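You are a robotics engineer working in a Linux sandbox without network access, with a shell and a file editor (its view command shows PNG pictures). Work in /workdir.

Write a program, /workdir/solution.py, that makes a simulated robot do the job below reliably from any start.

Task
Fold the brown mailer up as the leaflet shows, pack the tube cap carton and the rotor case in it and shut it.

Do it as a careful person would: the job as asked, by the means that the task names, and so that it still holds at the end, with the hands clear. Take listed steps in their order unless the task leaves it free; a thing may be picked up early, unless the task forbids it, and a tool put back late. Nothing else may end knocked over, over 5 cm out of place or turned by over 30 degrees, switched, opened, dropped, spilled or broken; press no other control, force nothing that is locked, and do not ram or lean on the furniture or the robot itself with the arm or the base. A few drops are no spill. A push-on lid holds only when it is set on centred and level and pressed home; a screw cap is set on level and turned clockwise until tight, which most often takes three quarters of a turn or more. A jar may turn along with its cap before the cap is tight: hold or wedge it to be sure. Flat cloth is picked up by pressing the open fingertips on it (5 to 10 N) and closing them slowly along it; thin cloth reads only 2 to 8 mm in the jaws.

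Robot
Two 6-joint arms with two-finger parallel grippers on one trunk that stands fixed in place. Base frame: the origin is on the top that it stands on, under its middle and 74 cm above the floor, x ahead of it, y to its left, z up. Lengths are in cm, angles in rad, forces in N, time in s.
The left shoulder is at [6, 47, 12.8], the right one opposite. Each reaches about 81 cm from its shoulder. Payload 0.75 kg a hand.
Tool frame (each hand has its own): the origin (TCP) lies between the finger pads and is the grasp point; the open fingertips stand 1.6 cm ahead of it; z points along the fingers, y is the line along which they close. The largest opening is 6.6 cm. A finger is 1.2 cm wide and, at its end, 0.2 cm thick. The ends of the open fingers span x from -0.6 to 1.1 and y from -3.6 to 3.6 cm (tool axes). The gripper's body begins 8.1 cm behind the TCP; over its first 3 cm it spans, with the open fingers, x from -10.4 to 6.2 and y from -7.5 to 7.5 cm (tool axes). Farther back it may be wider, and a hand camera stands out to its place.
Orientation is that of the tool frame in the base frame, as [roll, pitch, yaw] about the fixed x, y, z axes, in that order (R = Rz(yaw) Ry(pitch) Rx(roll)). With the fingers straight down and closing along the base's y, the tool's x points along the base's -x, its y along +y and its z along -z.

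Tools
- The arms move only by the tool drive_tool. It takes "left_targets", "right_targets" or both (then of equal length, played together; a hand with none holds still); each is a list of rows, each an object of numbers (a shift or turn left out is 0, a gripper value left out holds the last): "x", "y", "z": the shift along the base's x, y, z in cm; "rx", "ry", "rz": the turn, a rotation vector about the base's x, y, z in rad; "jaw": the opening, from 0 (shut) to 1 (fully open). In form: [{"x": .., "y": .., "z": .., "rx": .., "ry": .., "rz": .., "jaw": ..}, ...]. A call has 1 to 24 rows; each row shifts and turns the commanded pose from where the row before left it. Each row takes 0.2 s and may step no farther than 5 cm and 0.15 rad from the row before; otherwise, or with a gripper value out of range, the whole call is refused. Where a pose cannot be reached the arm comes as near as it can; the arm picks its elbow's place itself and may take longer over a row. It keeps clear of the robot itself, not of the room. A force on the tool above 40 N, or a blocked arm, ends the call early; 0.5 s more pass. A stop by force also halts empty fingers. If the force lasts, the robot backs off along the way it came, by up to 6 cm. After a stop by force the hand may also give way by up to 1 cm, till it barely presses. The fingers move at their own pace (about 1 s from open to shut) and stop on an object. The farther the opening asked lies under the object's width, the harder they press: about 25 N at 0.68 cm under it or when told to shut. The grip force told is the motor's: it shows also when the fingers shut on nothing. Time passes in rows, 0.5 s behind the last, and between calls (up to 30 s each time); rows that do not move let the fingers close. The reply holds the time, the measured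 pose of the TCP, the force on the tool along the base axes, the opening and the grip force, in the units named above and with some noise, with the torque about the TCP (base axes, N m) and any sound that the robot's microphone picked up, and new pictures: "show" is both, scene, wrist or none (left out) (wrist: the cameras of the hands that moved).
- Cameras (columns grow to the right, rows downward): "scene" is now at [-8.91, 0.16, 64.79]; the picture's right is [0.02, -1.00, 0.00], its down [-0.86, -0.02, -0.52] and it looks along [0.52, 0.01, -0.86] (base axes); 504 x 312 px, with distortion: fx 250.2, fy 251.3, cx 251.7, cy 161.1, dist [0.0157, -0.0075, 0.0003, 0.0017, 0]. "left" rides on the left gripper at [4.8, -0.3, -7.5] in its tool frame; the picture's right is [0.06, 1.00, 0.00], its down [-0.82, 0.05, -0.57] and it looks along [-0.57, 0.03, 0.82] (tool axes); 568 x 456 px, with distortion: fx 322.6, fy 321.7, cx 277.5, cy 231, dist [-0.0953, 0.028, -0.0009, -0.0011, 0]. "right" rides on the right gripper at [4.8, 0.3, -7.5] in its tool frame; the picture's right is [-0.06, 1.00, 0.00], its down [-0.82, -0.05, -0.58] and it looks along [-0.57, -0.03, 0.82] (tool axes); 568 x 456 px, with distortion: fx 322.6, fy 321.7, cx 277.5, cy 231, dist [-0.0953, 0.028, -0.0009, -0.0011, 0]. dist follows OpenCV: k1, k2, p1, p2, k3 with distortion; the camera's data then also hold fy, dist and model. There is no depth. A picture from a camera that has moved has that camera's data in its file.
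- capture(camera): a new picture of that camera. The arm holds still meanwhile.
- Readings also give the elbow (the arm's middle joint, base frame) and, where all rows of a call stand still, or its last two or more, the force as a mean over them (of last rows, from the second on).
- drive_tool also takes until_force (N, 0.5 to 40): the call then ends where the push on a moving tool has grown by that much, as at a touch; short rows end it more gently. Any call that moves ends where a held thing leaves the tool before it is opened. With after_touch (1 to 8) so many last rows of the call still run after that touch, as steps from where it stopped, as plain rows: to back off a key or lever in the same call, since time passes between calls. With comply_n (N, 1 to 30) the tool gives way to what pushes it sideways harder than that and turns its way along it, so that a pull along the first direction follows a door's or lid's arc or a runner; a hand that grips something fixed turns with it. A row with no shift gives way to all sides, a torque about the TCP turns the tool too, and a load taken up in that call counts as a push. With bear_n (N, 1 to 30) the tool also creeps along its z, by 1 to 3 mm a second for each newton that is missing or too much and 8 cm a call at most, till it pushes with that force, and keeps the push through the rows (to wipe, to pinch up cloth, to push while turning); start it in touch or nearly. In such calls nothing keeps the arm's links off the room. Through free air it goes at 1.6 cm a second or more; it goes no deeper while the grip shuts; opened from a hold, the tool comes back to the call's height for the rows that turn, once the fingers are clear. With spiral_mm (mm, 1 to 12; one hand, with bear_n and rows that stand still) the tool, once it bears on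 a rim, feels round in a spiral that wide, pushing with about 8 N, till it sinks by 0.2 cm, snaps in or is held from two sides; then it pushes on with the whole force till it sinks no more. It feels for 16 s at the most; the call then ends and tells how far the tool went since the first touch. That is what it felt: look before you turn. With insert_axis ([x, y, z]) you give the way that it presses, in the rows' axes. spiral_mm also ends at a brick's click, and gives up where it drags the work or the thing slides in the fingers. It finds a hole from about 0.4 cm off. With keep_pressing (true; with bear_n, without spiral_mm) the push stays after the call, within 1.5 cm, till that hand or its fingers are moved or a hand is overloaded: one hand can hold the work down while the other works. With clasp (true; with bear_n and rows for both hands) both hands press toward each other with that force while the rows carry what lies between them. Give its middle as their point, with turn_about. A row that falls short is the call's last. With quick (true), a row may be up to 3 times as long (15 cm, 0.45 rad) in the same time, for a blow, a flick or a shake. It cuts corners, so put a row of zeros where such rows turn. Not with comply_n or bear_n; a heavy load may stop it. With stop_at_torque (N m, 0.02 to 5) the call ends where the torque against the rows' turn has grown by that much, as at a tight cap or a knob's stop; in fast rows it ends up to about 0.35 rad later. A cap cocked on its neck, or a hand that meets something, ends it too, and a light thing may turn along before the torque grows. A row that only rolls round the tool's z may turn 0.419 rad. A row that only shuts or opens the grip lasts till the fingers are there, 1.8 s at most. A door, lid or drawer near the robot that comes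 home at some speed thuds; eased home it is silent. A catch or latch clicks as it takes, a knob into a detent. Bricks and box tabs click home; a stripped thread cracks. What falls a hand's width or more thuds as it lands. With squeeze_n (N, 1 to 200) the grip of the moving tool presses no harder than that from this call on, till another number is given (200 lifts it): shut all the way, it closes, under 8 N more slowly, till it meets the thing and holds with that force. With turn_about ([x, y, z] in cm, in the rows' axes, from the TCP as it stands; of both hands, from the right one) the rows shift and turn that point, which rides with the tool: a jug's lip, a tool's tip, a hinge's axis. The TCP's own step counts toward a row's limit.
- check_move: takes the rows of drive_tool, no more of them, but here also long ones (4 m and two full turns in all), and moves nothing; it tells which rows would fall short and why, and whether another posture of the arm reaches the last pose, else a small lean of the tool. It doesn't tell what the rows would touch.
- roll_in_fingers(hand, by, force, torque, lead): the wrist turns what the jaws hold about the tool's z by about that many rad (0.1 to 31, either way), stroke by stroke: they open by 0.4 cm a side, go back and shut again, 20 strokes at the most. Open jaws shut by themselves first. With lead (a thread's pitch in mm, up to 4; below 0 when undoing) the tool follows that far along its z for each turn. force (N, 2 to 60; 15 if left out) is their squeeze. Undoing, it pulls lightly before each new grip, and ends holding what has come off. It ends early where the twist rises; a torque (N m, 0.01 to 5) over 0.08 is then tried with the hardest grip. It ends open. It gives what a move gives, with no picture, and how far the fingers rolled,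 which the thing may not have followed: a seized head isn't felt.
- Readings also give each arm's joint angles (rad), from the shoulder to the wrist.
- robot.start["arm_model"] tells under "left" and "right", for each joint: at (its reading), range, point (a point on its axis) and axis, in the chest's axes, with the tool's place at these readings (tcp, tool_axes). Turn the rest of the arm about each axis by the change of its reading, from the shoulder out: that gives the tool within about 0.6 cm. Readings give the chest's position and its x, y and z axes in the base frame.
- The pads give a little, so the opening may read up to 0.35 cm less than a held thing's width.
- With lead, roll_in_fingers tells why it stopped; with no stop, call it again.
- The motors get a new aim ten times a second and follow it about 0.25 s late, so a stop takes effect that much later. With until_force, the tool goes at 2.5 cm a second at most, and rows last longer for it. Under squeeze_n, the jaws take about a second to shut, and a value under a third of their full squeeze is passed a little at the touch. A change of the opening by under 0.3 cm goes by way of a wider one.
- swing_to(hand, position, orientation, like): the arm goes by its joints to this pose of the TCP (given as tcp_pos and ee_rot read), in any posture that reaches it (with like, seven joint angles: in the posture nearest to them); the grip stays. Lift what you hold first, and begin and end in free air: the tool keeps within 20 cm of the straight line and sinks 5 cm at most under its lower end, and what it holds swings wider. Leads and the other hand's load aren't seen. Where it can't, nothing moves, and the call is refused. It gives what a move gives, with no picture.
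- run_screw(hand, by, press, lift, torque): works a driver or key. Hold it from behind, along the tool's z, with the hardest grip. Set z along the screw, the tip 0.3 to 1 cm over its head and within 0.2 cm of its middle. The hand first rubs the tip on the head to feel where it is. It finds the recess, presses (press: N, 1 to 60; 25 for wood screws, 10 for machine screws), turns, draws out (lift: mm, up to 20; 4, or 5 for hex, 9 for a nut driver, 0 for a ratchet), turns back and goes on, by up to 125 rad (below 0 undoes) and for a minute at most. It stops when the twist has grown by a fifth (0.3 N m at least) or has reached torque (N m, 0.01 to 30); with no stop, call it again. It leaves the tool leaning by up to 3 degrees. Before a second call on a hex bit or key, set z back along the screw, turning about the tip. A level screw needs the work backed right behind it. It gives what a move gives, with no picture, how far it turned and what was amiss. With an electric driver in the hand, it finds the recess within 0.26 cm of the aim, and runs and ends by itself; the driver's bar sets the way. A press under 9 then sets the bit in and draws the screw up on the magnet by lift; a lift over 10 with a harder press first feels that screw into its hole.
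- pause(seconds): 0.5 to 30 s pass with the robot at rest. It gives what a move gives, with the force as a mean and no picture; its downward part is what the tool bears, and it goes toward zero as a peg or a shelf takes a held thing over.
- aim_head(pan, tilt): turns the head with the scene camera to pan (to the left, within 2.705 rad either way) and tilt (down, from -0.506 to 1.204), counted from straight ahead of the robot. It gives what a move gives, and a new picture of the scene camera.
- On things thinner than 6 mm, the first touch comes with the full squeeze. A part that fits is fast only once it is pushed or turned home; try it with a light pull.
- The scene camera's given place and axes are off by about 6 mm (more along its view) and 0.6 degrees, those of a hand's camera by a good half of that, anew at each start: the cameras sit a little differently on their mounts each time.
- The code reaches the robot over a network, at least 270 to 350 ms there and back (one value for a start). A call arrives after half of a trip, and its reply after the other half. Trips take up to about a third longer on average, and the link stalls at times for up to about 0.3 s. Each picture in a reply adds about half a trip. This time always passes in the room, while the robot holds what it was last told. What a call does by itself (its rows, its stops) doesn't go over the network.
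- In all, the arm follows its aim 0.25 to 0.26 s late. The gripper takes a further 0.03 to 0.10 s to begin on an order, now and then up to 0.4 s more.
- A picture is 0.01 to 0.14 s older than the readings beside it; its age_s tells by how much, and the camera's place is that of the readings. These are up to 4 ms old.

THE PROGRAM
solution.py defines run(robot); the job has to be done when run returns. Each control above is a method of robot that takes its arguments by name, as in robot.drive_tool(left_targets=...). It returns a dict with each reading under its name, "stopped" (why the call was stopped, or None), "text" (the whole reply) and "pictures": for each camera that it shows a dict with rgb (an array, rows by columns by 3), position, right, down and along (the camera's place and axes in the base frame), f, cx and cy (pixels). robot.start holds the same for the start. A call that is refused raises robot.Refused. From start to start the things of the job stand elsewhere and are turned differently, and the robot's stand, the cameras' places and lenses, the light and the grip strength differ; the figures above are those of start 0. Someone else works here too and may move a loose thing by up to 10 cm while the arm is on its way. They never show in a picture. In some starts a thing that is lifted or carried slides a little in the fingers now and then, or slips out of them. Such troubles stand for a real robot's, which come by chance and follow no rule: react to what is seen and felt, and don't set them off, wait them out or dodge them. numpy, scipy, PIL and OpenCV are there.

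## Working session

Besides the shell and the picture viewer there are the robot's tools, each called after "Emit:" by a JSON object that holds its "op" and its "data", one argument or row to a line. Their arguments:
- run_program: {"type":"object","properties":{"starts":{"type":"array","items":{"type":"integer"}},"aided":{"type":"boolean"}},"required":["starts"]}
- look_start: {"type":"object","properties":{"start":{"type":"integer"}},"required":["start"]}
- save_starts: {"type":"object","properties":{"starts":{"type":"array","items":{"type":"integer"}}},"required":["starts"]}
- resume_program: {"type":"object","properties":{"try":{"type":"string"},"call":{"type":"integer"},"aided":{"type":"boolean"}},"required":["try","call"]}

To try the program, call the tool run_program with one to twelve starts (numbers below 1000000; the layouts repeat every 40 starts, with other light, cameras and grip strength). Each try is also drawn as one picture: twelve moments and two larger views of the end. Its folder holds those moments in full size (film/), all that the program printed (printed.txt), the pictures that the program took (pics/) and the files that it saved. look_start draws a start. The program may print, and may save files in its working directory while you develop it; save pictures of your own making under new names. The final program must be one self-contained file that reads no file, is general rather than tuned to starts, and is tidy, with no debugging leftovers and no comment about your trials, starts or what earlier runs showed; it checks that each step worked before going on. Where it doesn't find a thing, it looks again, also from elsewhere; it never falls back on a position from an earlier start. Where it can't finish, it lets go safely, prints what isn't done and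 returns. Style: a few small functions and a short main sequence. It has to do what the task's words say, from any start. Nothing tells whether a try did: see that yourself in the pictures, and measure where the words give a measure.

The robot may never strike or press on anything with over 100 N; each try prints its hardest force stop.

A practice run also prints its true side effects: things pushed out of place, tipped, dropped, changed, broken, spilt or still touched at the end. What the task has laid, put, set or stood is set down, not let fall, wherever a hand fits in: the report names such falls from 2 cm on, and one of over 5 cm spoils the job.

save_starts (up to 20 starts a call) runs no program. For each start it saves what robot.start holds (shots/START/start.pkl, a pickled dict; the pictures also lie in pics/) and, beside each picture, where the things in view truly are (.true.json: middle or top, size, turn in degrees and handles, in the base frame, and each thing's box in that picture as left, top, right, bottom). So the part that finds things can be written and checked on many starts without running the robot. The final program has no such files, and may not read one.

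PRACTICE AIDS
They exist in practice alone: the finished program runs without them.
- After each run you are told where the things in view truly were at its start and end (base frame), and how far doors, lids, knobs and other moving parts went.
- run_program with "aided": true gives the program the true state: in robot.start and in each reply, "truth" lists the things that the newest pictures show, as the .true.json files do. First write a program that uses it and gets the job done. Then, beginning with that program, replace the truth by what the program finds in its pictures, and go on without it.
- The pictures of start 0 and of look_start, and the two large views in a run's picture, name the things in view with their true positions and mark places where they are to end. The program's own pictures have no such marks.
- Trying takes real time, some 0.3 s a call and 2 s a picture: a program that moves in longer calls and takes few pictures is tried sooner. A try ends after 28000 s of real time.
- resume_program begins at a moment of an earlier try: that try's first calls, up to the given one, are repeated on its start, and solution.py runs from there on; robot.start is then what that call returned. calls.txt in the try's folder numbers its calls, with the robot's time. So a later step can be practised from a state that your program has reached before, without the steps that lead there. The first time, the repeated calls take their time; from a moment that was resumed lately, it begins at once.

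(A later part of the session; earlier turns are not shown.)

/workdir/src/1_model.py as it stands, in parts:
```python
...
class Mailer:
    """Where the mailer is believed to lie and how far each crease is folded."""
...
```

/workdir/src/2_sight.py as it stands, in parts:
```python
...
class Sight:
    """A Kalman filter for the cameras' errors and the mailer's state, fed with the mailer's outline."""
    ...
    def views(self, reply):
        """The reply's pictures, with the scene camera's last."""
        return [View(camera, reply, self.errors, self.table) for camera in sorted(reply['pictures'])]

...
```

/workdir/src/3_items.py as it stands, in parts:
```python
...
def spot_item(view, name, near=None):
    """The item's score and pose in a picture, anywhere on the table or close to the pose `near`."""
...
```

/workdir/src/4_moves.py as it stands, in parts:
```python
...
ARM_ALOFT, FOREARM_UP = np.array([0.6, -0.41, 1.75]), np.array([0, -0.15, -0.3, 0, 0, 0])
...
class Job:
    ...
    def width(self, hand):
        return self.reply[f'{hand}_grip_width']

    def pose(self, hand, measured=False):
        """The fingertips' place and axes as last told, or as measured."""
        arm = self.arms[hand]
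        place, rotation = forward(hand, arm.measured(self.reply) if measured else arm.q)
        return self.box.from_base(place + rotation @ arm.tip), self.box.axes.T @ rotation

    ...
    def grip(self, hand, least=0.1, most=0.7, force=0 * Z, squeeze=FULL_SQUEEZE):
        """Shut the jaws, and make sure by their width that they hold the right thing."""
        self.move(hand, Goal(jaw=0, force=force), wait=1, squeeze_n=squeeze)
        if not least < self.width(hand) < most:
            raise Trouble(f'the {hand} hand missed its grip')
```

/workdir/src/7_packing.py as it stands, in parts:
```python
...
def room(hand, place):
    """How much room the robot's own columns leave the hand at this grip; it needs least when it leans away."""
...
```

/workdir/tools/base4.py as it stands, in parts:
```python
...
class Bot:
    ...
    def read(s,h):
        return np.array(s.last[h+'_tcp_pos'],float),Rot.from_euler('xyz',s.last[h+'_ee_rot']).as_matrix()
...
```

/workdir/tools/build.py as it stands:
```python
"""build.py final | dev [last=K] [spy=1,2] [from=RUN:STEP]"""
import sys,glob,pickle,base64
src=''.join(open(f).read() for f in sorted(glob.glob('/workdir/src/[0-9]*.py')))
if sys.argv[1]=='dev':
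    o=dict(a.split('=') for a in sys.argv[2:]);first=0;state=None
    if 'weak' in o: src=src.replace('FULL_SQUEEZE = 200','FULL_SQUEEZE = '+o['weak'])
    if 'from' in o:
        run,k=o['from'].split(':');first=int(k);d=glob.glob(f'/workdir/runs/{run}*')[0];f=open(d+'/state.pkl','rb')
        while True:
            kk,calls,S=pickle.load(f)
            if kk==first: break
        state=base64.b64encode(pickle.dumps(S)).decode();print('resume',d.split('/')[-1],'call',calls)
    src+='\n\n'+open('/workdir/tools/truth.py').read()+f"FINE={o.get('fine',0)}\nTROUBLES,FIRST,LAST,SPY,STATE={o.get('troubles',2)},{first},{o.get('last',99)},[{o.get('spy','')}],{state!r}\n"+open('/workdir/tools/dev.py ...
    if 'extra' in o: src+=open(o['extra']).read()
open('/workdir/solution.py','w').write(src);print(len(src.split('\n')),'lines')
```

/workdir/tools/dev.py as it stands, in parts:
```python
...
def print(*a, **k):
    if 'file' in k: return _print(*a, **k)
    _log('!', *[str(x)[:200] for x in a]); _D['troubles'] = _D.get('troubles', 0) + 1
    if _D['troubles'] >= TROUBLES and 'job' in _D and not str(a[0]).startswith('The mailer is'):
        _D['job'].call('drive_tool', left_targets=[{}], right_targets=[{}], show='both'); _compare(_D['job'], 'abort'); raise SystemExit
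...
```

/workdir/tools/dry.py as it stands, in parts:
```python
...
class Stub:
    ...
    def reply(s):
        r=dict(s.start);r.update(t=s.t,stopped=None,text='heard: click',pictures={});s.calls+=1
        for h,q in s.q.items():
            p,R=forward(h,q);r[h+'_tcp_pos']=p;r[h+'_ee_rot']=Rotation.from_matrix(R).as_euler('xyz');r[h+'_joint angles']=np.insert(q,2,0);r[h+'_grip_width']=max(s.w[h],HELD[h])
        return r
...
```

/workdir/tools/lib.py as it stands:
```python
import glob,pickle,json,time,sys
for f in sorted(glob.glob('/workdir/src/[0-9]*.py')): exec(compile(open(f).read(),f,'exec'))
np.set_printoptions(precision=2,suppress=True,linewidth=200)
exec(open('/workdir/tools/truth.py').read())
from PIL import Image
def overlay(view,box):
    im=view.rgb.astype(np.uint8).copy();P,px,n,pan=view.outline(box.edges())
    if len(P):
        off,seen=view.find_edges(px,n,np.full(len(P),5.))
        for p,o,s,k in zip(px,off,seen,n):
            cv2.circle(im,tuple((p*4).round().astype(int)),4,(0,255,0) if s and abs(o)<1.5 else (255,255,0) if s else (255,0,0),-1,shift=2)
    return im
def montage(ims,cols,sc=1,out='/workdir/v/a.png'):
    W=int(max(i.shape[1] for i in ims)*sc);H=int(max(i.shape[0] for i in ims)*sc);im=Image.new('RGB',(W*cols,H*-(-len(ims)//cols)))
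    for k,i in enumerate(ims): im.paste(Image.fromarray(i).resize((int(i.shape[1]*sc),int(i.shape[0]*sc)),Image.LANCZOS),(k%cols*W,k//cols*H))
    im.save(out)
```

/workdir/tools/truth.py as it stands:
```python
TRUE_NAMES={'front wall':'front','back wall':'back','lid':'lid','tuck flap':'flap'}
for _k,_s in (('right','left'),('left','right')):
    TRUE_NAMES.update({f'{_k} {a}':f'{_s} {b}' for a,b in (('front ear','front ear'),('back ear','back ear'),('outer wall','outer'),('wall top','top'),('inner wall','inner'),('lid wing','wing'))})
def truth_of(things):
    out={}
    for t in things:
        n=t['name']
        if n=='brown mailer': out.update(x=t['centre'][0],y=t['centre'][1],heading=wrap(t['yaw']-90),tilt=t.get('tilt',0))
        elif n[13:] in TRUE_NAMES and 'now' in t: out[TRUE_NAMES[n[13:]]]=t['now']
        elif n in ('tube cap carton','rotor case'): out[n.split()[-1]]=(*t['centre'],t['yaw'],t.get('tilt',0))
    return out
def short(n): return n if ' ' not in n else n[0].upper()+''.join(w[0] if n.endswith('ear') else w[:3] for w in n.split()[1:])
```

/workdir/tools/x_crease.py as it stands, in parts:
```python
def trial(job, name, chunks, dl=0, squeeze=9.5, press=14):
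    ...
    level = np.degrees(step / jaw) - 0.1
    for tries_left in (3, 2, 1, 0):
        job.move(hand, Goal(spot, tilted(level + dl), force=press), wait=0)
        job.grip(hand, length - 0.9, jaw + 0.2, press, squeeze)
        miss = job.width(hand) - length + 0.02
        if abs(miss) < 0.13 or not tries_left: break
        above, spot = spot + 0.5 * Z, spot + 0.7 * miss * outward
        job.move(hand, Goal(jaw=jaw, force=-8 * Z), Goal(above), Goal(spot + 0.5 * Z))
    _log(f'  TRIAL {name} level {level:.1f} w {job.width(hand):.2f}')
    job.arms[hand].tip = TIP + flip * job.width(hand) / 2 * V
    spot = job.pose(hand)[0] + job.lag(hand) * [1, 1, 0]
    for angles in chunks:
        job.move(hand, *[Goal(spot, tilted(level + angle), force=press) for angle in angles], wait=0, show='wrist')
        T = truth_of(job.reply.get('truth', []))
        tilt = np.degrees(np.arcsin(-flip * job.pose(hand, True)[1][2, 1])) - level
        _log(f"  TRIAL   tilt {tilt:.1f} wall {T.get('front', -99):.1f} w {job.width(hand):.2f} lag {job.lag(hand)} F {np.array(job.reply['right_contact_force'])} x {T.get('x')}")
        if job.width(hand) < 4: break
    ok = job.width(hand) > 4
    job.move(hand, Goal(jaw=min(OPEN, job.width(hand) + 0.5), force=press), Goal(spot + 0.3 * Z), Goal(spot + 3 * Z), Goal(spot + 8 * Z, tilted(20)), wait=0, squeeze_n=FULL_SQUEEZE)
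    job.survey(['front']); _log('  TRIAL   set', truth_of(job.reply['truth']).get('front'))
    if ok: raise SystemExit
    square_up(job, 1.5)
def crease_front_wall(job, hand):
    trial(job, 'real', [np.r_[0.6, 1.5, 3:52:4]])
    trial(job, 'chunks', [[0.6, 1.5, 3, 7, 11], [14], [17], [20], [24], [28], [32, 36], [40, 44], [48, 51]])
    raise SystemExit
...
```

```bash
cd /workdir; grep "TRIAL" $(ls -d runs/* | tail -1)/log.txt | cut -c1-150
```

```text
  TRIAL real level -2.5 w 5.74
  TRIAL   tilt 48.6 wall 0.1 w 2.06 lag [-0.98 -0.07 -1.34] F [-0.3  1.8 10.8] x 22.7
  TRIAL   set 0.1
  TRIAL chunks level -2.7 w 5.81
  TRIAL   tilt 11.0 wall 11.1 w 5.67 lag [ 0.04 -0.03 -0.05] F [ 3.8  7.9 10.2] x 23.2
  TRIAL   tilt 13.7 wall 13.8 w 5.66 lag [ 0.01 -0.08 -0.05] F [ 3.8  6.6 10.6] x 23.2
  TRIAL   tilt 16.4 wall 16.3 w 5.66 lag [ 0.   -0.06 -0.05] F [ 4.5  5.6 10.7] x 23.2
  TRIAL   tilt 19.3 wall 18.9 w 5.66 lag [-0.02 -0.08 -0.04] F [2.6 7.5 9.3] x 23.2
  TRIAL   tilt 23.1 wall 2.1 w 2.39 lag [-0.31 -0.38 -0.56] F [2.1 1.8 4.1] x 23.4
  TRIAL   set 3.1
```

```bash
cd /workdir && python3 - <<'EOF'
s=open('tools/x_crease.py').read()
s=s.replace("    for angles in chunks:\n","    for i, angles in enumerate(chunks):\n").replace("wait=0, show='wrist')","wait=0, show='wrist', squeeze_n=14.5 if i else squeeze)")
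s=s.replace("    trial(job, 'real', [np.r_[0.6, 1.5, 3:52:4]])\n","").replace("[[0.6, 1.5, 3, 7, 11], [14]","[[0.6, 1.5, 3, 7, 10], [10, 10], [14]")
open('tools/x_crease.py','w').write(s)
EOF
python3 tools/build.py dev extra=tools/x_crease.py troubles=99 from=069_start6:2
```

```text
resume 069_start6 call 54
1544 lines
```

Emit:
{"op": "resume_program", "data": {
  "try": "069_start6",
  "call": 54,
  "aided": true
}}

```text
start 6: the program ran to its end; ended at 207 s after 13 calls; force stops 0; side effects: none; picture: runs/075_start6/film.png
truly, at the start (base frame, cm): brown mailer middle [24.6, 4.0, 0.2], turned 75.0 degrees; tube cap carton middle [1.7, 22.1, 0.9], turned 12.0 degrees; brown mailer inside top [24.2, 4.1, 0.3], turned 75.0 degrees; rotor case middle [27.3, -23.2, 0.9], turned -112.0 degrees; brown mailer left front ear middle [29.6, -8.0, 0.2], turned to -0.0 degrees (shut 90.0, open 0.0); brown mailer front wall middle [32.4, 1.9, 0.2], turned to 0.0 degrees (shut 90.0, open 0.0); brown mailer left outer wall middle [21.6, -6.9, 0.2], turned to -0.0 degrees (shut 90.0, open 0.0); brown mailer left wall top middle [20.8, -10.1, 0.2], turned to -0.0 degrees (shut 90.0, open 0.0); brown mailer right front ear middle [35.0, 11.8, 0.2], turned to -0.0 degrees (shut 90.0, open 0.0); brown mailer right outer wall middle [27.6, 14.9, 0.2], turned to -0.0 degrees (shut 90.0, open 0.0); brown mailer left inner wall middle [19.9, -13.1, 0.2], turned to -0.0 degrees (shut 90.0, open 0.0); brown mailer right wall top middle [28.5, 18.1, 0.2], turned to -0.0 degrees (shut 90.0, open 0.0); brown mailer right inner wall middle [29.3, 21.2, 0.2], turned to -0.0 degrees (shut 90.0, open 0.0); brown mailer right back ear middle [19.6, 16.0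, 0.2], turned to 0.0 degrees (shut 90.0, open 0.0); brown mailer left back ear middle [14.2, -3.8, 0.2], turned to 0.0 degrees (shut 90.0, open 0.0); brown mailer back wall middle [16.8, 6.2, 0.2], turned to -0.0 degrees (shut 90.0, open 0.0)
truly, at the end (base frame, cm): brown mailer middle [23.0, -0.2, 0.2], turned 87.0 degrees; tube cap carton middle [1.7, 22.1, 0.9], turned 12.0 degrees; brown mailer inside top [22.6, -0.2, 0.3], turned 87.0 degrees; rotor case middle [26.3, -30.0, 0.9], turned -179.0 degrees; brown mailer right inner wall middle [23.9, 17.4, 1.1], turned to 19.1 degrees (shut 90.0, open 0.0); brown mailer left inner wall middle [22.1, -17.8, 1.0], turned to 18.1 degrees (shut 90.0, open 0.0); brown mailer right wall top middle [23.7, 14.4, 0.2], turned to -0.4 degrees (shut 90.0, open 0.0); brown mailer left wall top middle [22.2, -14.8, 0.2], turned to -0.5 degrees (shut 90.0, open 0.0); brown mailer left front ear middle [30.4, -10.8, 0.2], turned to 0.1 degrees (shut 90.0, open 0.0); brown mailer left outer wall middle [22.4, -11.5, 0.2], turned to 0.1 degrees (shut 90.0, open 0.0); brown mailer right outer wall middle [23.6, 11.1, 0.2], turned to 0.1 degrees (shut 90.0, open 0.0); brown mailer right front ear middle [31.4, 9.6, 0.2], turned to 0.0 degrees (shut 90.0, open 0.0); brown mailer right back ear middle [15.6, 10.4, 0.2], turned to 0.0 degrees (shut 90.0, open 0.0); brown mailer left back ear middle [14.5, -10.0, 0.2], turned to 0.1 degrees (shut 90.0, open 0.0); brown mailer front wall middle [31.0, -0.6, 0.2], turned to 0.7 degrees (shut 90.0, open 0.0); brown mailer right lid wing middle [7.4, 10.0, 0.2], turned to 0.1 degrees (shut 90.0, open 0.0)
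truly, parts that move: brown mailer left front ear turns from 90 (shut) to 0 (open) degrees: -0 at the start, -0 to 0.1 on the way, 0.1 at the end; brown mailer front wall turns from 90 (shut) to 0 (open) degrees: 0 at the start, 0 to 16.2 on the way, 0.7 at the end; brown mailer left outer wall turns from 90 (shut) to 0 (open) degrees: -0 at the start, -0 to 0.1 on the way, 0.1 at the end; brown mailer left wall top turns from 90 (shut) to 0 (open) degrees: -0 at the start, -0.5 to -0 on the way, -0.5 at the end; brown mailer right front ear turns from 90 (shut) to 0 (open) degrees: -0 at the start, -0 to -0 on the way, 0 at the end; brown mailer right outer wall turns from 90 (shut) to 0 (open) degrees: -0 at the start, -0 to 0.1 on the way, 0.1 at the end; brown mailer left inner wall turns from 90 (shut) to 0 (open) degrees: -0 at the start, -0 to 18.2 on the way, 18.1 at the end; brown mailer right wall top turns from 90 (shut) to 0 (open) degrees: -0 at the start, -0.4 to -0 on the way, -0.4 at the end
```

```bash
cd /workdir; grep "TRIAL" $(ls -d runs/* | tail -1)/log.txt | cut -c1-150
```

```text
  TRIAL chunks level -2.5 w 5.69
  TRIAL   tilt 9.8 wall 9.9 w 5.68 lag [-0.03  0.01 -0.05] F [4.5 8.  9.1] x 22.5
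  TRIAL   tilt 10.0 wall 10.0 w 5.66 lag [-0.04 -0.   -0.05] F [2.1 4.6 7.1] x 22.5
  TRIAL   tilt 13.5 wall 13.5 w 5.65 lag [-0.05  0.02 -0.04] F [ 3.8  7.3 10. ] x 22.5
  TRIAL   tilt 16.3 wall 16.2 w 5.64 lag [-0.04  0.01 -0.04] F [ 3.2  7.1 10.9] x 22.5
  TRIAL   tilt 19.2 wall 0.4 w 3.93 lag [-0.53 -0.08 -0.28] F [0.9 4.8 5.9] x 22.8
  TRIAL   set 0.7
```

```bash
cd /workdir
cat > /tmp/a.py <<'EOF'
exec(open('/workdir/tools/lib.py').read())
for run in ('074_start6','075_start6'):
    for f in sorted(glob.glob(f'/workdir/runs/{run}/snap*.pkl')):
        S=pickle.load(open(f,'rb'));r=S['reply'];T=truth_of(r.get('truth',[]))
        if 'trial' in S['tag'] and 'appr' not in S['tag']: print(run,f[-7:-4],S['tag'][:14],'front',T.get('front'),'w',r['right_grip_width'],'N',r['right_gripper_force'],r['right_contact_force'],r['right_ft_torque'])
EOF
python3 /tmp/a.py
```

```text
074_start6 024 trial<crease_f front 0.1 w 2.06 N 0.0 [-0.3, 1.8, 10.8] [0.09, 0.06, 0.01]
074_start6 027 trial<crease_f front 11.1 w 5.67 N 6.5 [3.8, 7.9, 10.2] [-0.16, 0.48, 0.06]
074_start6 028 trial<crease_f front 13.8 w 5.66 N 6.0 [3.8, 6.6, 10.6] [-0.18, 0.53, -0.04]
074_start6 029 trial<crease_f front 16.3 w 5.66 N 6.6 [4.5, 5.6, 10.7] [-0.1, 0.57, -0.01]
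074_start6 030 trial<crease_f front 18.9 w 5.66 N 6.4 [2.6, 7.5, 9.3] [-0.14, 0.46, -0.02]
074_start6 031 trial<crease_f front 3.0 w 4.54 N 0.0 [-2.4, -5.0, 0.2] [0.07, -0.07, 0.04]
074_start6 032 trial<crease_f front 2.1 w 2.39 N 0.2 [2.1, 1.8, 4.1] [0.1, 0.03, -0.01]
075_start6 024 trial<crease_f front 9.9 w 5.68 N 7.9 [4.5, 8.0, 9.1] [-0.16, 0.53, 0.03]
075_start6 025 trial<crease_f front 10.0 w 5.66 N 12.2 [2.1, 4.6, 7.1] [0.14, 0.4, 0.06]
075_start6 026 trial<crease_f front 13.5 w 5.65 N 12.5 [3.8, 7.3, 10.0] [-0.19, 0.58, 0.09]
075_start6 027 trial<crease_f front 16.2 w 5.64 N 12.2 [3.2, 7.1, 10.9] [-0.19, 0.57, 0.01]
075_start6 028 trial<crease_f front 0.4 w 3.93 N 0.1 [0.9, 4.8, 5.9] [-0.09, 0.12, -0.06]
```

```bash
cd /workdir && python3 - <<'EOF'
s=open('tools/x_crease.py').read()
s=s.replace("squeeze_n=14.5 if i else squeeze","squeeze_n=squeeze")
i=s.index("    trial(job, 'chunks'");j=s.index("    raise SystemExit\nSTEPS")
s=s[:i]+"    for dl in (-0.7, -1.4, -2.1): trial(job, f'dl {dl}', [np.r_[dl + 0.6, 0.3, 1.5, 3:52:4]], dl)\n"+s[j:]
s=s.replace("w {job.width(hand):.2f}')\n    job.arms","w {job.width(hand):.2f} N {job.reply[\"right_gripper_force\"]} tilt {np.degrees(np.arcsin(-flip * job.pose(hand, True)[1][2, 1])):.2f} F {job.reply[\"right_contact_force\"]}')\n    job.arms")
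open('tools/x_crease.py','w').write(s)
EOF
python3 tools/build.py dev extra=tools/x_crease.py troubles=99 from=069_start6:2
```

```text
resume 069_start6 call 54
1544 lines
```

Emit:
{"op": "resume_program", "data": {
  "try": "069_start6",
  "call": 54,
  "aided": true
}}

```text
start 6: the program ran to its end; ended at 341 s after 56 calls; force stops 0; side effects: none; picture: runs/076_start6/film.png
truly, at the start (base frame, cm): brown mailer middle [24.6, 4.0, 0.2], turned 75.0 degrees; tube cap carton middle [1.7, 22.1, 0.9], turned 12.0 degrees; brown mailer inside top [24.2, 4.1, 0.3], turned 75.0 degrees; rotor case middle [27.3, -23.2, 0.9], turned -112.0 degrees; brown mailer left front ear middle [29.6, -8.0, 0.2], turned to -0.0 degrees (shut 90.0, open 0.0); brown mailer front wall middle [32.4, 1.9, 0.2], turned to 0.0 degrees (shut 90.0, open 0.0); brown mailer left outer wall middle [21.6, -6.9, 0.2], turned to -0.0 degrees (shut 90.0, open 0.0); brown mailer left wall top middle [20.8, -10.1, 0.2], turned to -0.0 degrees (shut 90.0, open 0.0); brown mailer right front ear middle [35.0, 11.8, 0.2], turned to -0.0 degrees (shut 90.0, open 0.0); brown mailer right outer wall middle [27.6, 14.9, 0.2], turned to -0.0 degrees (shut 90.0, open 0.0); brown mailer left inner wall middle [19.9, -13.1, 0.2], turned to -0.0 degrees (shut 90.0, open 0.0); brown mailer right wall top middle [28.5, 18.1, 0.2], turned to -0.0 degrees (shut 90.0, open 0.0); brown mailer right inner wall middle [29.3, 21.2, 0.2], turned to -0.0 degrees (shut 90.0, open 0.0); brown mailer right back ear middle [19.6, 16.0, 0.2], turned to 0.0 degrees (shut 90.0, open 0.0); brown mailer left back ear middle [14.2, -3.8, 0.2], turned to 0.0 degrees (shut 90.0, open 0.0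); brown mailer back wall middle [16.8, 6.2, 0.2], turned to -0.0 degrees (shut 90.0, open 0.0)
truly, at the end (base frame, cm): brown mailer middle [23.0, 0.0, 0.2], turned 90.0 degrees; tube cap carton middle [1.7, 22.1, 0.9], turned 12.0 degrees; brown mailer inside top [22.6, 0.1, 0.3], turned 90.0 degrees; rotor case middle [26.3, -30.0, 0.9], turned -179.0 degrees; brown mailer right inner wall middle [23.1, 17.7, 1.1], turned to 18.9 degrees (shut 90.0, open 0.0); brown mailer left inner wall middle [22.9, -17.6, 1.1], turned to 18.1 degrees (shut 90.0, open 0.0); brown mailer left front ear middle [30.6, -10.3, 1.4], turned to 0.2 degrees (shut 90.0, open 0.0); brown mailer left wall top middle [22.9, -14.5, 0.2], turned to 0.4 degrees (shut 90.0, open 0.0); brown mailer right wall top middle [23.1, 14.6, 0.2], turned to 0.5 degrees (shut 90.0, open 0.0); brown mailer right front ear middle [30.8, 10.2, 1.3], turned to 0.0 degrees (shut 90.0, open 0.0); brown mailer left outer wall middle [22.9, -11.3, 0.2], turned to 0.2 degrees (shut 90.0, open 0.0); brown mailer right outer wall middle [23.1, 11.3, 0.2], turned to 0.0 degrees (shut 90.0, open 0.0); brown mailer right back ear middle [15.1, 10.3, 0.2], turned to 0.1 degrees (shut 90.0, open 0.0); brown mailer left back ear middle [15.0, -10.1, 0.2], turned to 0.1 degrees (shut 90.0, open 0.0); brown mailer front wall middle [30.8, 0.0, 1.4], turned to 25.1 degrees (shut 90.0, open 0.0); brown mailer right lid wing middle [7.0, 9.5, 0.2], turned to 0.0 degrees (shut 90.0, open 0.0)
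truly, parts that move: brown mailer left front ear turns from 90 (shut) to 0 (open) degrees: -0 at the start, -0 to 0.2 on the way, 0.2 at the end; brown mailer front wall turns from 90 (shut) to 0 (open) degrees: 0 at the start, -0.6 to 57 on the way, 25.1 at the end; brown mailer left outer wall turns from 90 (shut) to 0 (open) degrees: -0 at the start, -0.1 to 0.2 on the way, 0.2 at the end; brown mailer left wall top turns from 90 (shut) to 0 (open) degrees: -0 at the start, -0.5 to 0.4 on the way, 0.4 at the end; brown mailer right front ear turns from 90 (shut) to 0 (open) degrees: -0 at the start, -0 to -0 on the way, 0 at the end; brown mailer right outer wall turns from 90 (shut) to 0 (open) degrees: -0 at the start, -0.1 to 0.2 on the way, 0 at the end; brown mailer left inner wall turns from 90 (shut) to 0 (open) degrees: -0 at the start, -0 to 18.2 on the way, 18.1 at the end; brown mailer right wall top turns from 90 (shut) to 0 (open) degrees: -0 at the start, -0.4 to 0.5 on the way, 0.5 at the end
```

```bash
cd /workdir; grep "TRIAL\|grip<\|^!" $(ls -d runs/* | tail -1)/log.txt | cut -c1-150
```

```text
60 191s grip<trial r[5.2 -3. 0.3] lag[0.2 0.1 -0.1] F19 w5.65 
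  TRIAL dl -0.7 level -2.6 w 5.65 N 6.6 tilt -2.82 F [-0.4, 0.3, 18.5]
  TRIAL   tilt 48.5 wall 0.1 w 1.95 lag [-1.03 -0.08 -1.32] F [-0.9  2.  10.5] x 23.2
  TRIAL   set 0.1
68 217s grip<trial r[5.2 -3. 0.3] lag[0.6 0.1 -0.1] F18 w4.96 
71 226s grip<trial r[4.7 -3. 0.3] lag[2. -0.5 0. ] F20 w0.00 
! crease_front_wall (right): the right hand missed its grip.
80 252s grip<trial r[5.2 -3. 0.3] lag[0.2 0.1 -0.1] F17 w5.63 
  TRIAL dl -0.7 level -2.6 w 5.63 N 9.1 tilt -2.81 F [-0.8, 0.9, 17.2]
  TRIAL   tilt 49.0 wall 8.4 w 2.62 lag [-0.93 -0.01 -1.07] F [-0.3  3.1 13.1] x 23.6
  TRIAL   set 8.4
98 301s grip<trial r[5.2 -3. 0.3] lag[0.6 0. -0.1] F17 w5.34 
101 311s grip<trial r[4.9 -3. 0.3] lag[0.7 -0.1 -0.1] F22 w5.55 
104 320s grip<trial r[4.8 -3. 0.3] lag[0.6 -0.1 -0. ] F21 w5.53 
107 330s grip<trial r[4.7 -3. 0.3] lag[0.6 -0. -0.1] F22 w5.58 
  TRIAL dl -1.4 level -2.9 w 5.58 N 7.0 tilt -3.14 F [-1.5, -3.3, 21.9]
  TRIAL   tilt 49.3 wall 57.0 w 5.52 lag [-0.2  -0.01  0.07] F [-1.4 -3.3 24.8] x 23.0
  TRIAL   set 25.1
```

```bash
cd /workdir && python3 - <<'EOF'
s=open('tools/x_crease.py').read()
i=s.index("    for dl in (-0.7");j=s.index("    raise SystemExit\nSTEPS")
s=s[:i]+"    for k in range(4): trial(job, 'slow', [np.r_[0.3, 1.5, 3:11:2.5, 12:28:0.8, 29:52:2]], -0.3, 10.5, 15)\n"+s[j:]
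open('tools/x_crease.py','w').write(s)
EOF
python3 tools/build.py dev extra=tools/x_crease.py troubles=99 from=069_start6:2
```

```text
resume 069_start6 call 54
1544 lines
```

Emit:
{"op": "resume_program", "data": {
  "try": "069_start6",
  "call": 54,
  "aided": true
}}

```text
start 6: the program ran to its end; ended at 239 s after 19 calls; force stops 0; side effects: none; picture: runs/077_start6/film.png
truly, at the start (base frame, cm): brown mailer middle [24.6, 4.0, 0.2], turned 75.0 degrees; tube cap carton middle [1.7, 22.1, 0.9], turned 12.0 degrees; brown mailer inside top [24.2, 4.1, 0.3], turned 75.0 degrees; rotor case middle [27.3, -23.2, 0.9], turned -112.0 degrees; brown mailer left front ear middle [29.6, -8.0, 0.2], turned to -0.0 degrees (shut 90.0, open 0.0); brown mailer front wall middle [32.4, 1.9, 0.2], turned to 0.0 degrees (shut 90.0, open 0.0); brown mailer left outer wall middle [21.6, -6.9, 0.2], turned to -0.0 degrees (shut 90.0, open 0.0); brown mailer left wall top middle [20.8, -10.1, 0.2], turned to -0.0 degrees (shut 90.0, open 0.0); brown mailer right front ear middle [35.0, 11.8, 0.2], turned to -0.0 degrees (shut 90.0, open 0.0); brown mailer right outer wall middle [27.6, 14.9, 0.2], turned to -0.0 degrees (shut 90.0, open 0.0); brown mailer left inner wall middle [19.9, -13.1, 0.2], turned to -0.0 degrees (shut 90.0, open 0.0); brown mailer right wall top middle [28.5, 18.1, 0.2], turned to -0.0 degrees (shut 90.0, open 0.0); brown mailer right inner wall middle [29.3, 21.2, 0.2], turned to -0.0 degrees (shut 90.0, open 0.0); brown mailer right back ear middle [19.6, 16.0, 0.2], turned to 0.0 degrees (shut 90.0, open 0.0); brown mailer left back ear middle [14.2, -3.8, 0.2], turned to 0.0 degrees (shut 90.0, open 0.0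); brown mailer back wall middle [16.8, 6.2, 0.2], turned to -0.0 degrees (shut 90.0, open 0.0)
truly, at the end (base frame, cm): brown mailer middle [24.0, -0.3, 0.2], turned 87.0 degrees; tube cap carton middle [1.7, 22.1, 0.9], turned 12.0 degrees; brown mailer inside top [23.6, -0.2, 0.3], turned 87.0 degrees; rotor case middle [26.3, -30.0, 0.9], turned -179.0 degrees; brown mailer right inner wall middle [24.9, 17.3, 1.1], turned to 19.0 degrees (shut 90.0, open 0.0); brown mailer left inner wall middle [23.1, -17.9, 1.0], turned to 18.1 degrees (shut 90.0, open 0.0); brown mailer left front ear middle [31.2, -10.9, 1.2], turned to 0.1 degrees (shut 90.0, open 0.0); brown mailer left wall top middle [23.2, -14.8, 0.2], turned to -0.5 degrees (shut 90.0, open 0.0); brown mailer right wall top middle [24.7, 14.3, 0.2], turned to -0.4 degrees (shut 90.0, open 0.0); brown mailer left outer wall middle [23.4, -11.5, 0.2], turned to 0.1 degrees (shut 90.0, open 0.0); brown mailer right front ear middle [32.2, 9.6, 1.2], turned to 0.1 degrees (shut 90.0, open 0.0); brown mailer right outer wall middle [24.5, 11.0, 0.2], turned to 0.1 degrees (shut 90.0, open 0.0); brown mailer right back ear middle [16.5, 10.4, 0.2], turned to 0.0 degrees (shut 90.0, open 0.0); brown mailer left back ear middle [15.5, -10.1, 0.2], turned to 0.1 degrees (shut 90.0, open 0.0); brown mailer front wall middle [31.8, -0.7, 1.2], turned to 22.0 degrees (shut 90.0, open 0.0); brown mailer right lid wing middle [8.4, 9.9, 0.2], turned to 0.0 degrees (shut 90.0, open 0.0)
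truly, parts that move: brown mailer left front ear turns from 90 (shut) to 0 (open) degrees: -0 at the start, -0 to 0.1 on the way, 0.1 at the end; brown mailer front wall turns from 90 (shut) to 0 (open) degrees: 0 at the start, 0 to 51.6 on the way, 22 at the end; brown mailer left outer wall turns from 90 (shut) to 0 (open) degrees: -0 at the start, -0 to 0.1 on the way, 0.1 at the end; brown mailer left wall top turns from 90 (shut) to 0 (open) degrees: -0 at the start, -0.5 to -0 on the way, -0.5 at the end; brown mailer right front ear turns from 90 (shut) to 0 (open) degrees: -0 at the start, -0 to 0.1 on the way, 0.1 at the end; brown mailer right outer wall turns from 90 (shut) to 0 (open) degrees: -0 at the start, -0 to 0.1 on the way, 0.1 at the end; brown mailer left inner wall turns from 90 (shut) to 0 (open) degrees: -0 at the start, -0 to 18.2 on the way, 18.1 at the end; brown mailer right wall top turns from 90 (shut) to 0 (open) degrees: -0 at the start, -0.4 to -0 on the way, -0.4 at the end
```

```bash
cd /workdir; grep "TRIAL\|grip<\|^!\| trial" $(ls -d runs/* | tail -1)/log.txt | cut -c1-150
```

```text
57 182s trial<crease_front_wall r[5.2 -3. 0.3] lag[0.1 -0. 0.3] F18 w6.53 rot[-0. -0.2 -0.2] 
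58 184s trial<crease_front_wall r[5.2 -3. 0.3] lag[0. -0. -0.1] F8 w6.60 rot[-0. -0.3 0.3] 
59 185s trial<crease_front_wall r[5.2 -3. 0.3] lag[0. -0.1 -0.1] F23 w6.60 rot[-0.5 -0.7 0.8] 
60 191s grip<trial r[5.2 -3. 0.3] lag[-0.1 0. -0.1] F22 w5.67 
  TRIAL slow level -2.5 w 5.67 N 8.9 tilt -2.67 F [-5.6, -8.0, 19.4]
61 197s trial<crease_front_wall r[5.6 -3. 0.3] lag[-0.7 -0.2 -0.5] F7 w3.28 rot[-0.3 1.2 -0.4] 
62 200s trial<crease_front_wall r[5.6 -3. 0.3] lag[-0.3 -0.6 -2. ] F6 w0.00 rot[-1. 3.1 -1.3] 
  TRIAL   tilt 47.9 wall 1.7 w 0.00 lag [-0.3  -0.64 -1.97] F [1.8 0.7 5.7] x 23.5
63 204s trial<crease_front_wall r[5.6 -3. 8.3] lag[0.2 0. -0.1] F7 w0.60 rot[0.2 -0.1 0.2] 
  TRIAL   set 2.7
66 213s trial<crease_front_wall r[5.2 -3. 0.3] lag[-0. 0.1 0.3] F17 w6.49 rot[-0.3 -0.1 -0.5] 
67 215s trial<crease_front_wall r[5.2 -3. 0.3] lag[-0.1 0.1 -0.1] F9 w6.58 rot[0.1 0. 0.3] 
68 216s trial<crease_front_wall r[5.2 -3. 0.3] lag[-0.1 0. -0.1] F24 w6.59 rot[-0.3 -0.5 1. ] 
69 222s grip<trial r[5.2 -3. 0.3] lag[0.1 0.1 -0.1] F19 w5.70 
  TRIAL slow level -2.6 w 5.70 N 8.8 tilt -2.53 F [-2.6, -2.9, 18.5]
70 228s trial<crease_front_wall r[5.8 -2.9 0.3] lag[-0.1 -0. -0. ] F14 w5.64 rot[-0.1 0.9 -0. ] 
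71 232s trial<crease_front_wall r[5.8 -2.9 0.3] lag[-0.2 -0.1 -0. ] F26 w5.61 rot[0.1 1.5 -0. ] 
  TRIAL   tilt 49.5 wall 51.6 w 5.61 lag [-0.18 -0.06 -0.  ] F [-0.5 -3.5 25.3] x 24.0
72 235s trial<crease_front_wall r[5.8 -2.9 8.3] lag[0.1 0. -0.1] F7 w6.11 rot[-0. -0.1 0.1] 
  TRIAL   set 22.0
```

```bash
cd /workdir
cat src/3_items.py; cat > /tmp/a.py <<'EOF'
exec(open('/workdir/tools/lib.py').read())
ims=[]
for run in ('071_start59','069_start1','069_start5','069_start7','069_start15'):
    L=open(f'/workdir/runs/{run}/log.txt').read();i=L.index('== 16');n=int(re.findall(r'#(\d+)',L[:i])[-1])
    S=pickle.load(open(f'/workdir/runs/{run}/snap{n:03d}.pkl','rb'));box=Mailer();box.state.update(S['box']);s=Sight(box);s.errors,s.table=S['errors'],S['table']
    T=truth_of(S['reply']['truth'])
    for v in s.views(S['reply']):
        sc,p=spot_item(v,'carton');print(run,v.camera,round(sc,2),p,T.get('carton'))
        if run in('071_start59','069_start1'): ims.append(v.rgb.astype(np.uint8))
montage(ims,3,.7)
EOF
python3 /tmp/a.py
```

```text
# ---------------------------------------------------------------- the items

SIZES = {'carton': np.array([8.0, 4.8, 1.8]), 'case': np.array([7.2, 4.4, 1.8])}


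def grid(*axes):
    return np.stack(np.meshgrid(*axes), -1).reshape(-1, len(axes))


def item_colour(view, name):
    """Where a picture has the item's colour: blue for the case, white or green for the carton."""
    redder, warmer = np.moveaxis(view.tint, -1, 0)
    if name == 'case':
        return np.clip(-warmer / 0.2 - 1, 0, 1)
    return (1 - view.card) * (view.light > 0.25) * (warmer > -0.25) * np.clip(abs(redder) / 0.05 - 0.4, 0, 1)


def item_scores(view, name, colour, poses, gap):
    """How clearly the item's colour ends at its four edges, for each pose (x, y, z of its foot, heading)."""
    half, height = SIZES[name][:2] / 2, SIZES[name][2]
    outward = np.array([1, 1j, -1, -1j])[:, None]
    rim = outward * (np.tile(half, 2)[:, None] + 1j * np.tile(half[::-1], 2)[:, None] * np.linspace(-0.8, 0.8, 7))
    x, y, foot, heading = poses.T[:, :, None, None]
    turned = np.exp(1j * np.radians(heading))
    rim, outward = x + 1j * y + rim * turned, outward * turned
    z = foot + height * (((complex(*view.origin[:2]) - rim) / outward).real < 0)
    inside, outside = (view.project(np.stack([side.real, side.imag, z], -1))
                       for side in (rim - gap * outward, rim + gap * outward))
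    return np.mean((sample(colour, inside) - sample(colour, outside)) * view.shows(outside), axis=(1, 2))


def spot_item(view, name, near=None):
    """The item's score and pose in a picture, anywhere on the table or close to the pose `near`."""
    colour = item_colour(view, name)
    if near is None:
        poses = grid(np.arange(-6., 40), np.arange(-54., 55), [0], [0])
        poses = poses[norm(poses, axis=1) > 12]
        hits = sample(colour, view.project(poses[:, :3] + 1.6 * (Z + np.array([U, V, -U, -V])[:, None]))).mean(0)
        poses = poses[np.argsort(hits > 0.2)[-1500:]]
        trials = [poses + [0, 0, 0, heading] for heading in range(0, 180, 15)]
        near = np.vstack(trials)[np.argmax([item_scores(view, name, colour, part, 0.7) for part in trials])]
    steps = np.arange(-3, 4)
    for stride in (0.4, 0.2, 0.08):
        poses = near + grid(steps, steps, [0], 12 * steps) * stride
        near = poses[item_scores(view, name, colour, poses, 0.05 + stride).argmax()]
    return item_scores(view, name, colour, near[None], 0.5)[0], near
071_start59 left 0.42 [25.52  2.    0.    1.92] (25.5, 2.2, 1.2, 1.0, 0)
071_start59 right 0.95 [25.84  3.4   0.   -0.48] (25.5, 2.2, 1.2, 1.0, 0)
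071_start59 scene 0.45 [ 13.48 -48.96   0.    30.48] (25.5, 2.2, 1.2, 1.0, 0)
069_start1 left 0.54 [25.6   1.6   0.   -1.44] (25.8, 2.2, 1.2, -1.0, 0)
069_start1 right 0.9 [25.6   2.72  0.   -2.4 ] (25.8, 2.2, 1.2, -1.0, 0)
069_start1 scene 0.5 [26.16  1.92  0.    2.88] (25.8, 2.2, 1.2, -1.0, 0)
069_start5 left 0.5 [25.6   2.68  0.   -0.96] (25.2, 2.8, 1.2, -177.0, 0)
069_start5 right 0.93 [25.64  3.88  0.    0.96] (25.2, 2.8, 1.2, -177.0, 0)
069_start5 scene 0.44 [ 12.84 -48.36   0.    25.08] (25.2, 2.8, 1.2, -177.0, 0)
069_start7 left 0.56 [26.    2.04  0.    0.48] (26.2, 2.4, 1.2, 178.0, 0)
069_start7 right 0.85 [26.    3.36  0.   -2.88] (26.2, 2.4, 1.2, 178.0, 0)
069_start7 scene 0.43 [ 11.  -49.8   0.  162. ] (26.2, 2.4, 1.2, 178.0, 0)
069_start15 left 0.99 [25.88 -4.    0.    1.44] (25.6, -3.2, 1.2, -179.0, 0)
069_start15 right 0.51 [25.96 -3.12  0.    1.44] (25.6, -3.2, 1.2, -179.0, 0)
069_start15 scene 0.47 [31.08 -3.    0.   -0.48] (25.6, -3.2, 1.2, -179.0, 0)
```

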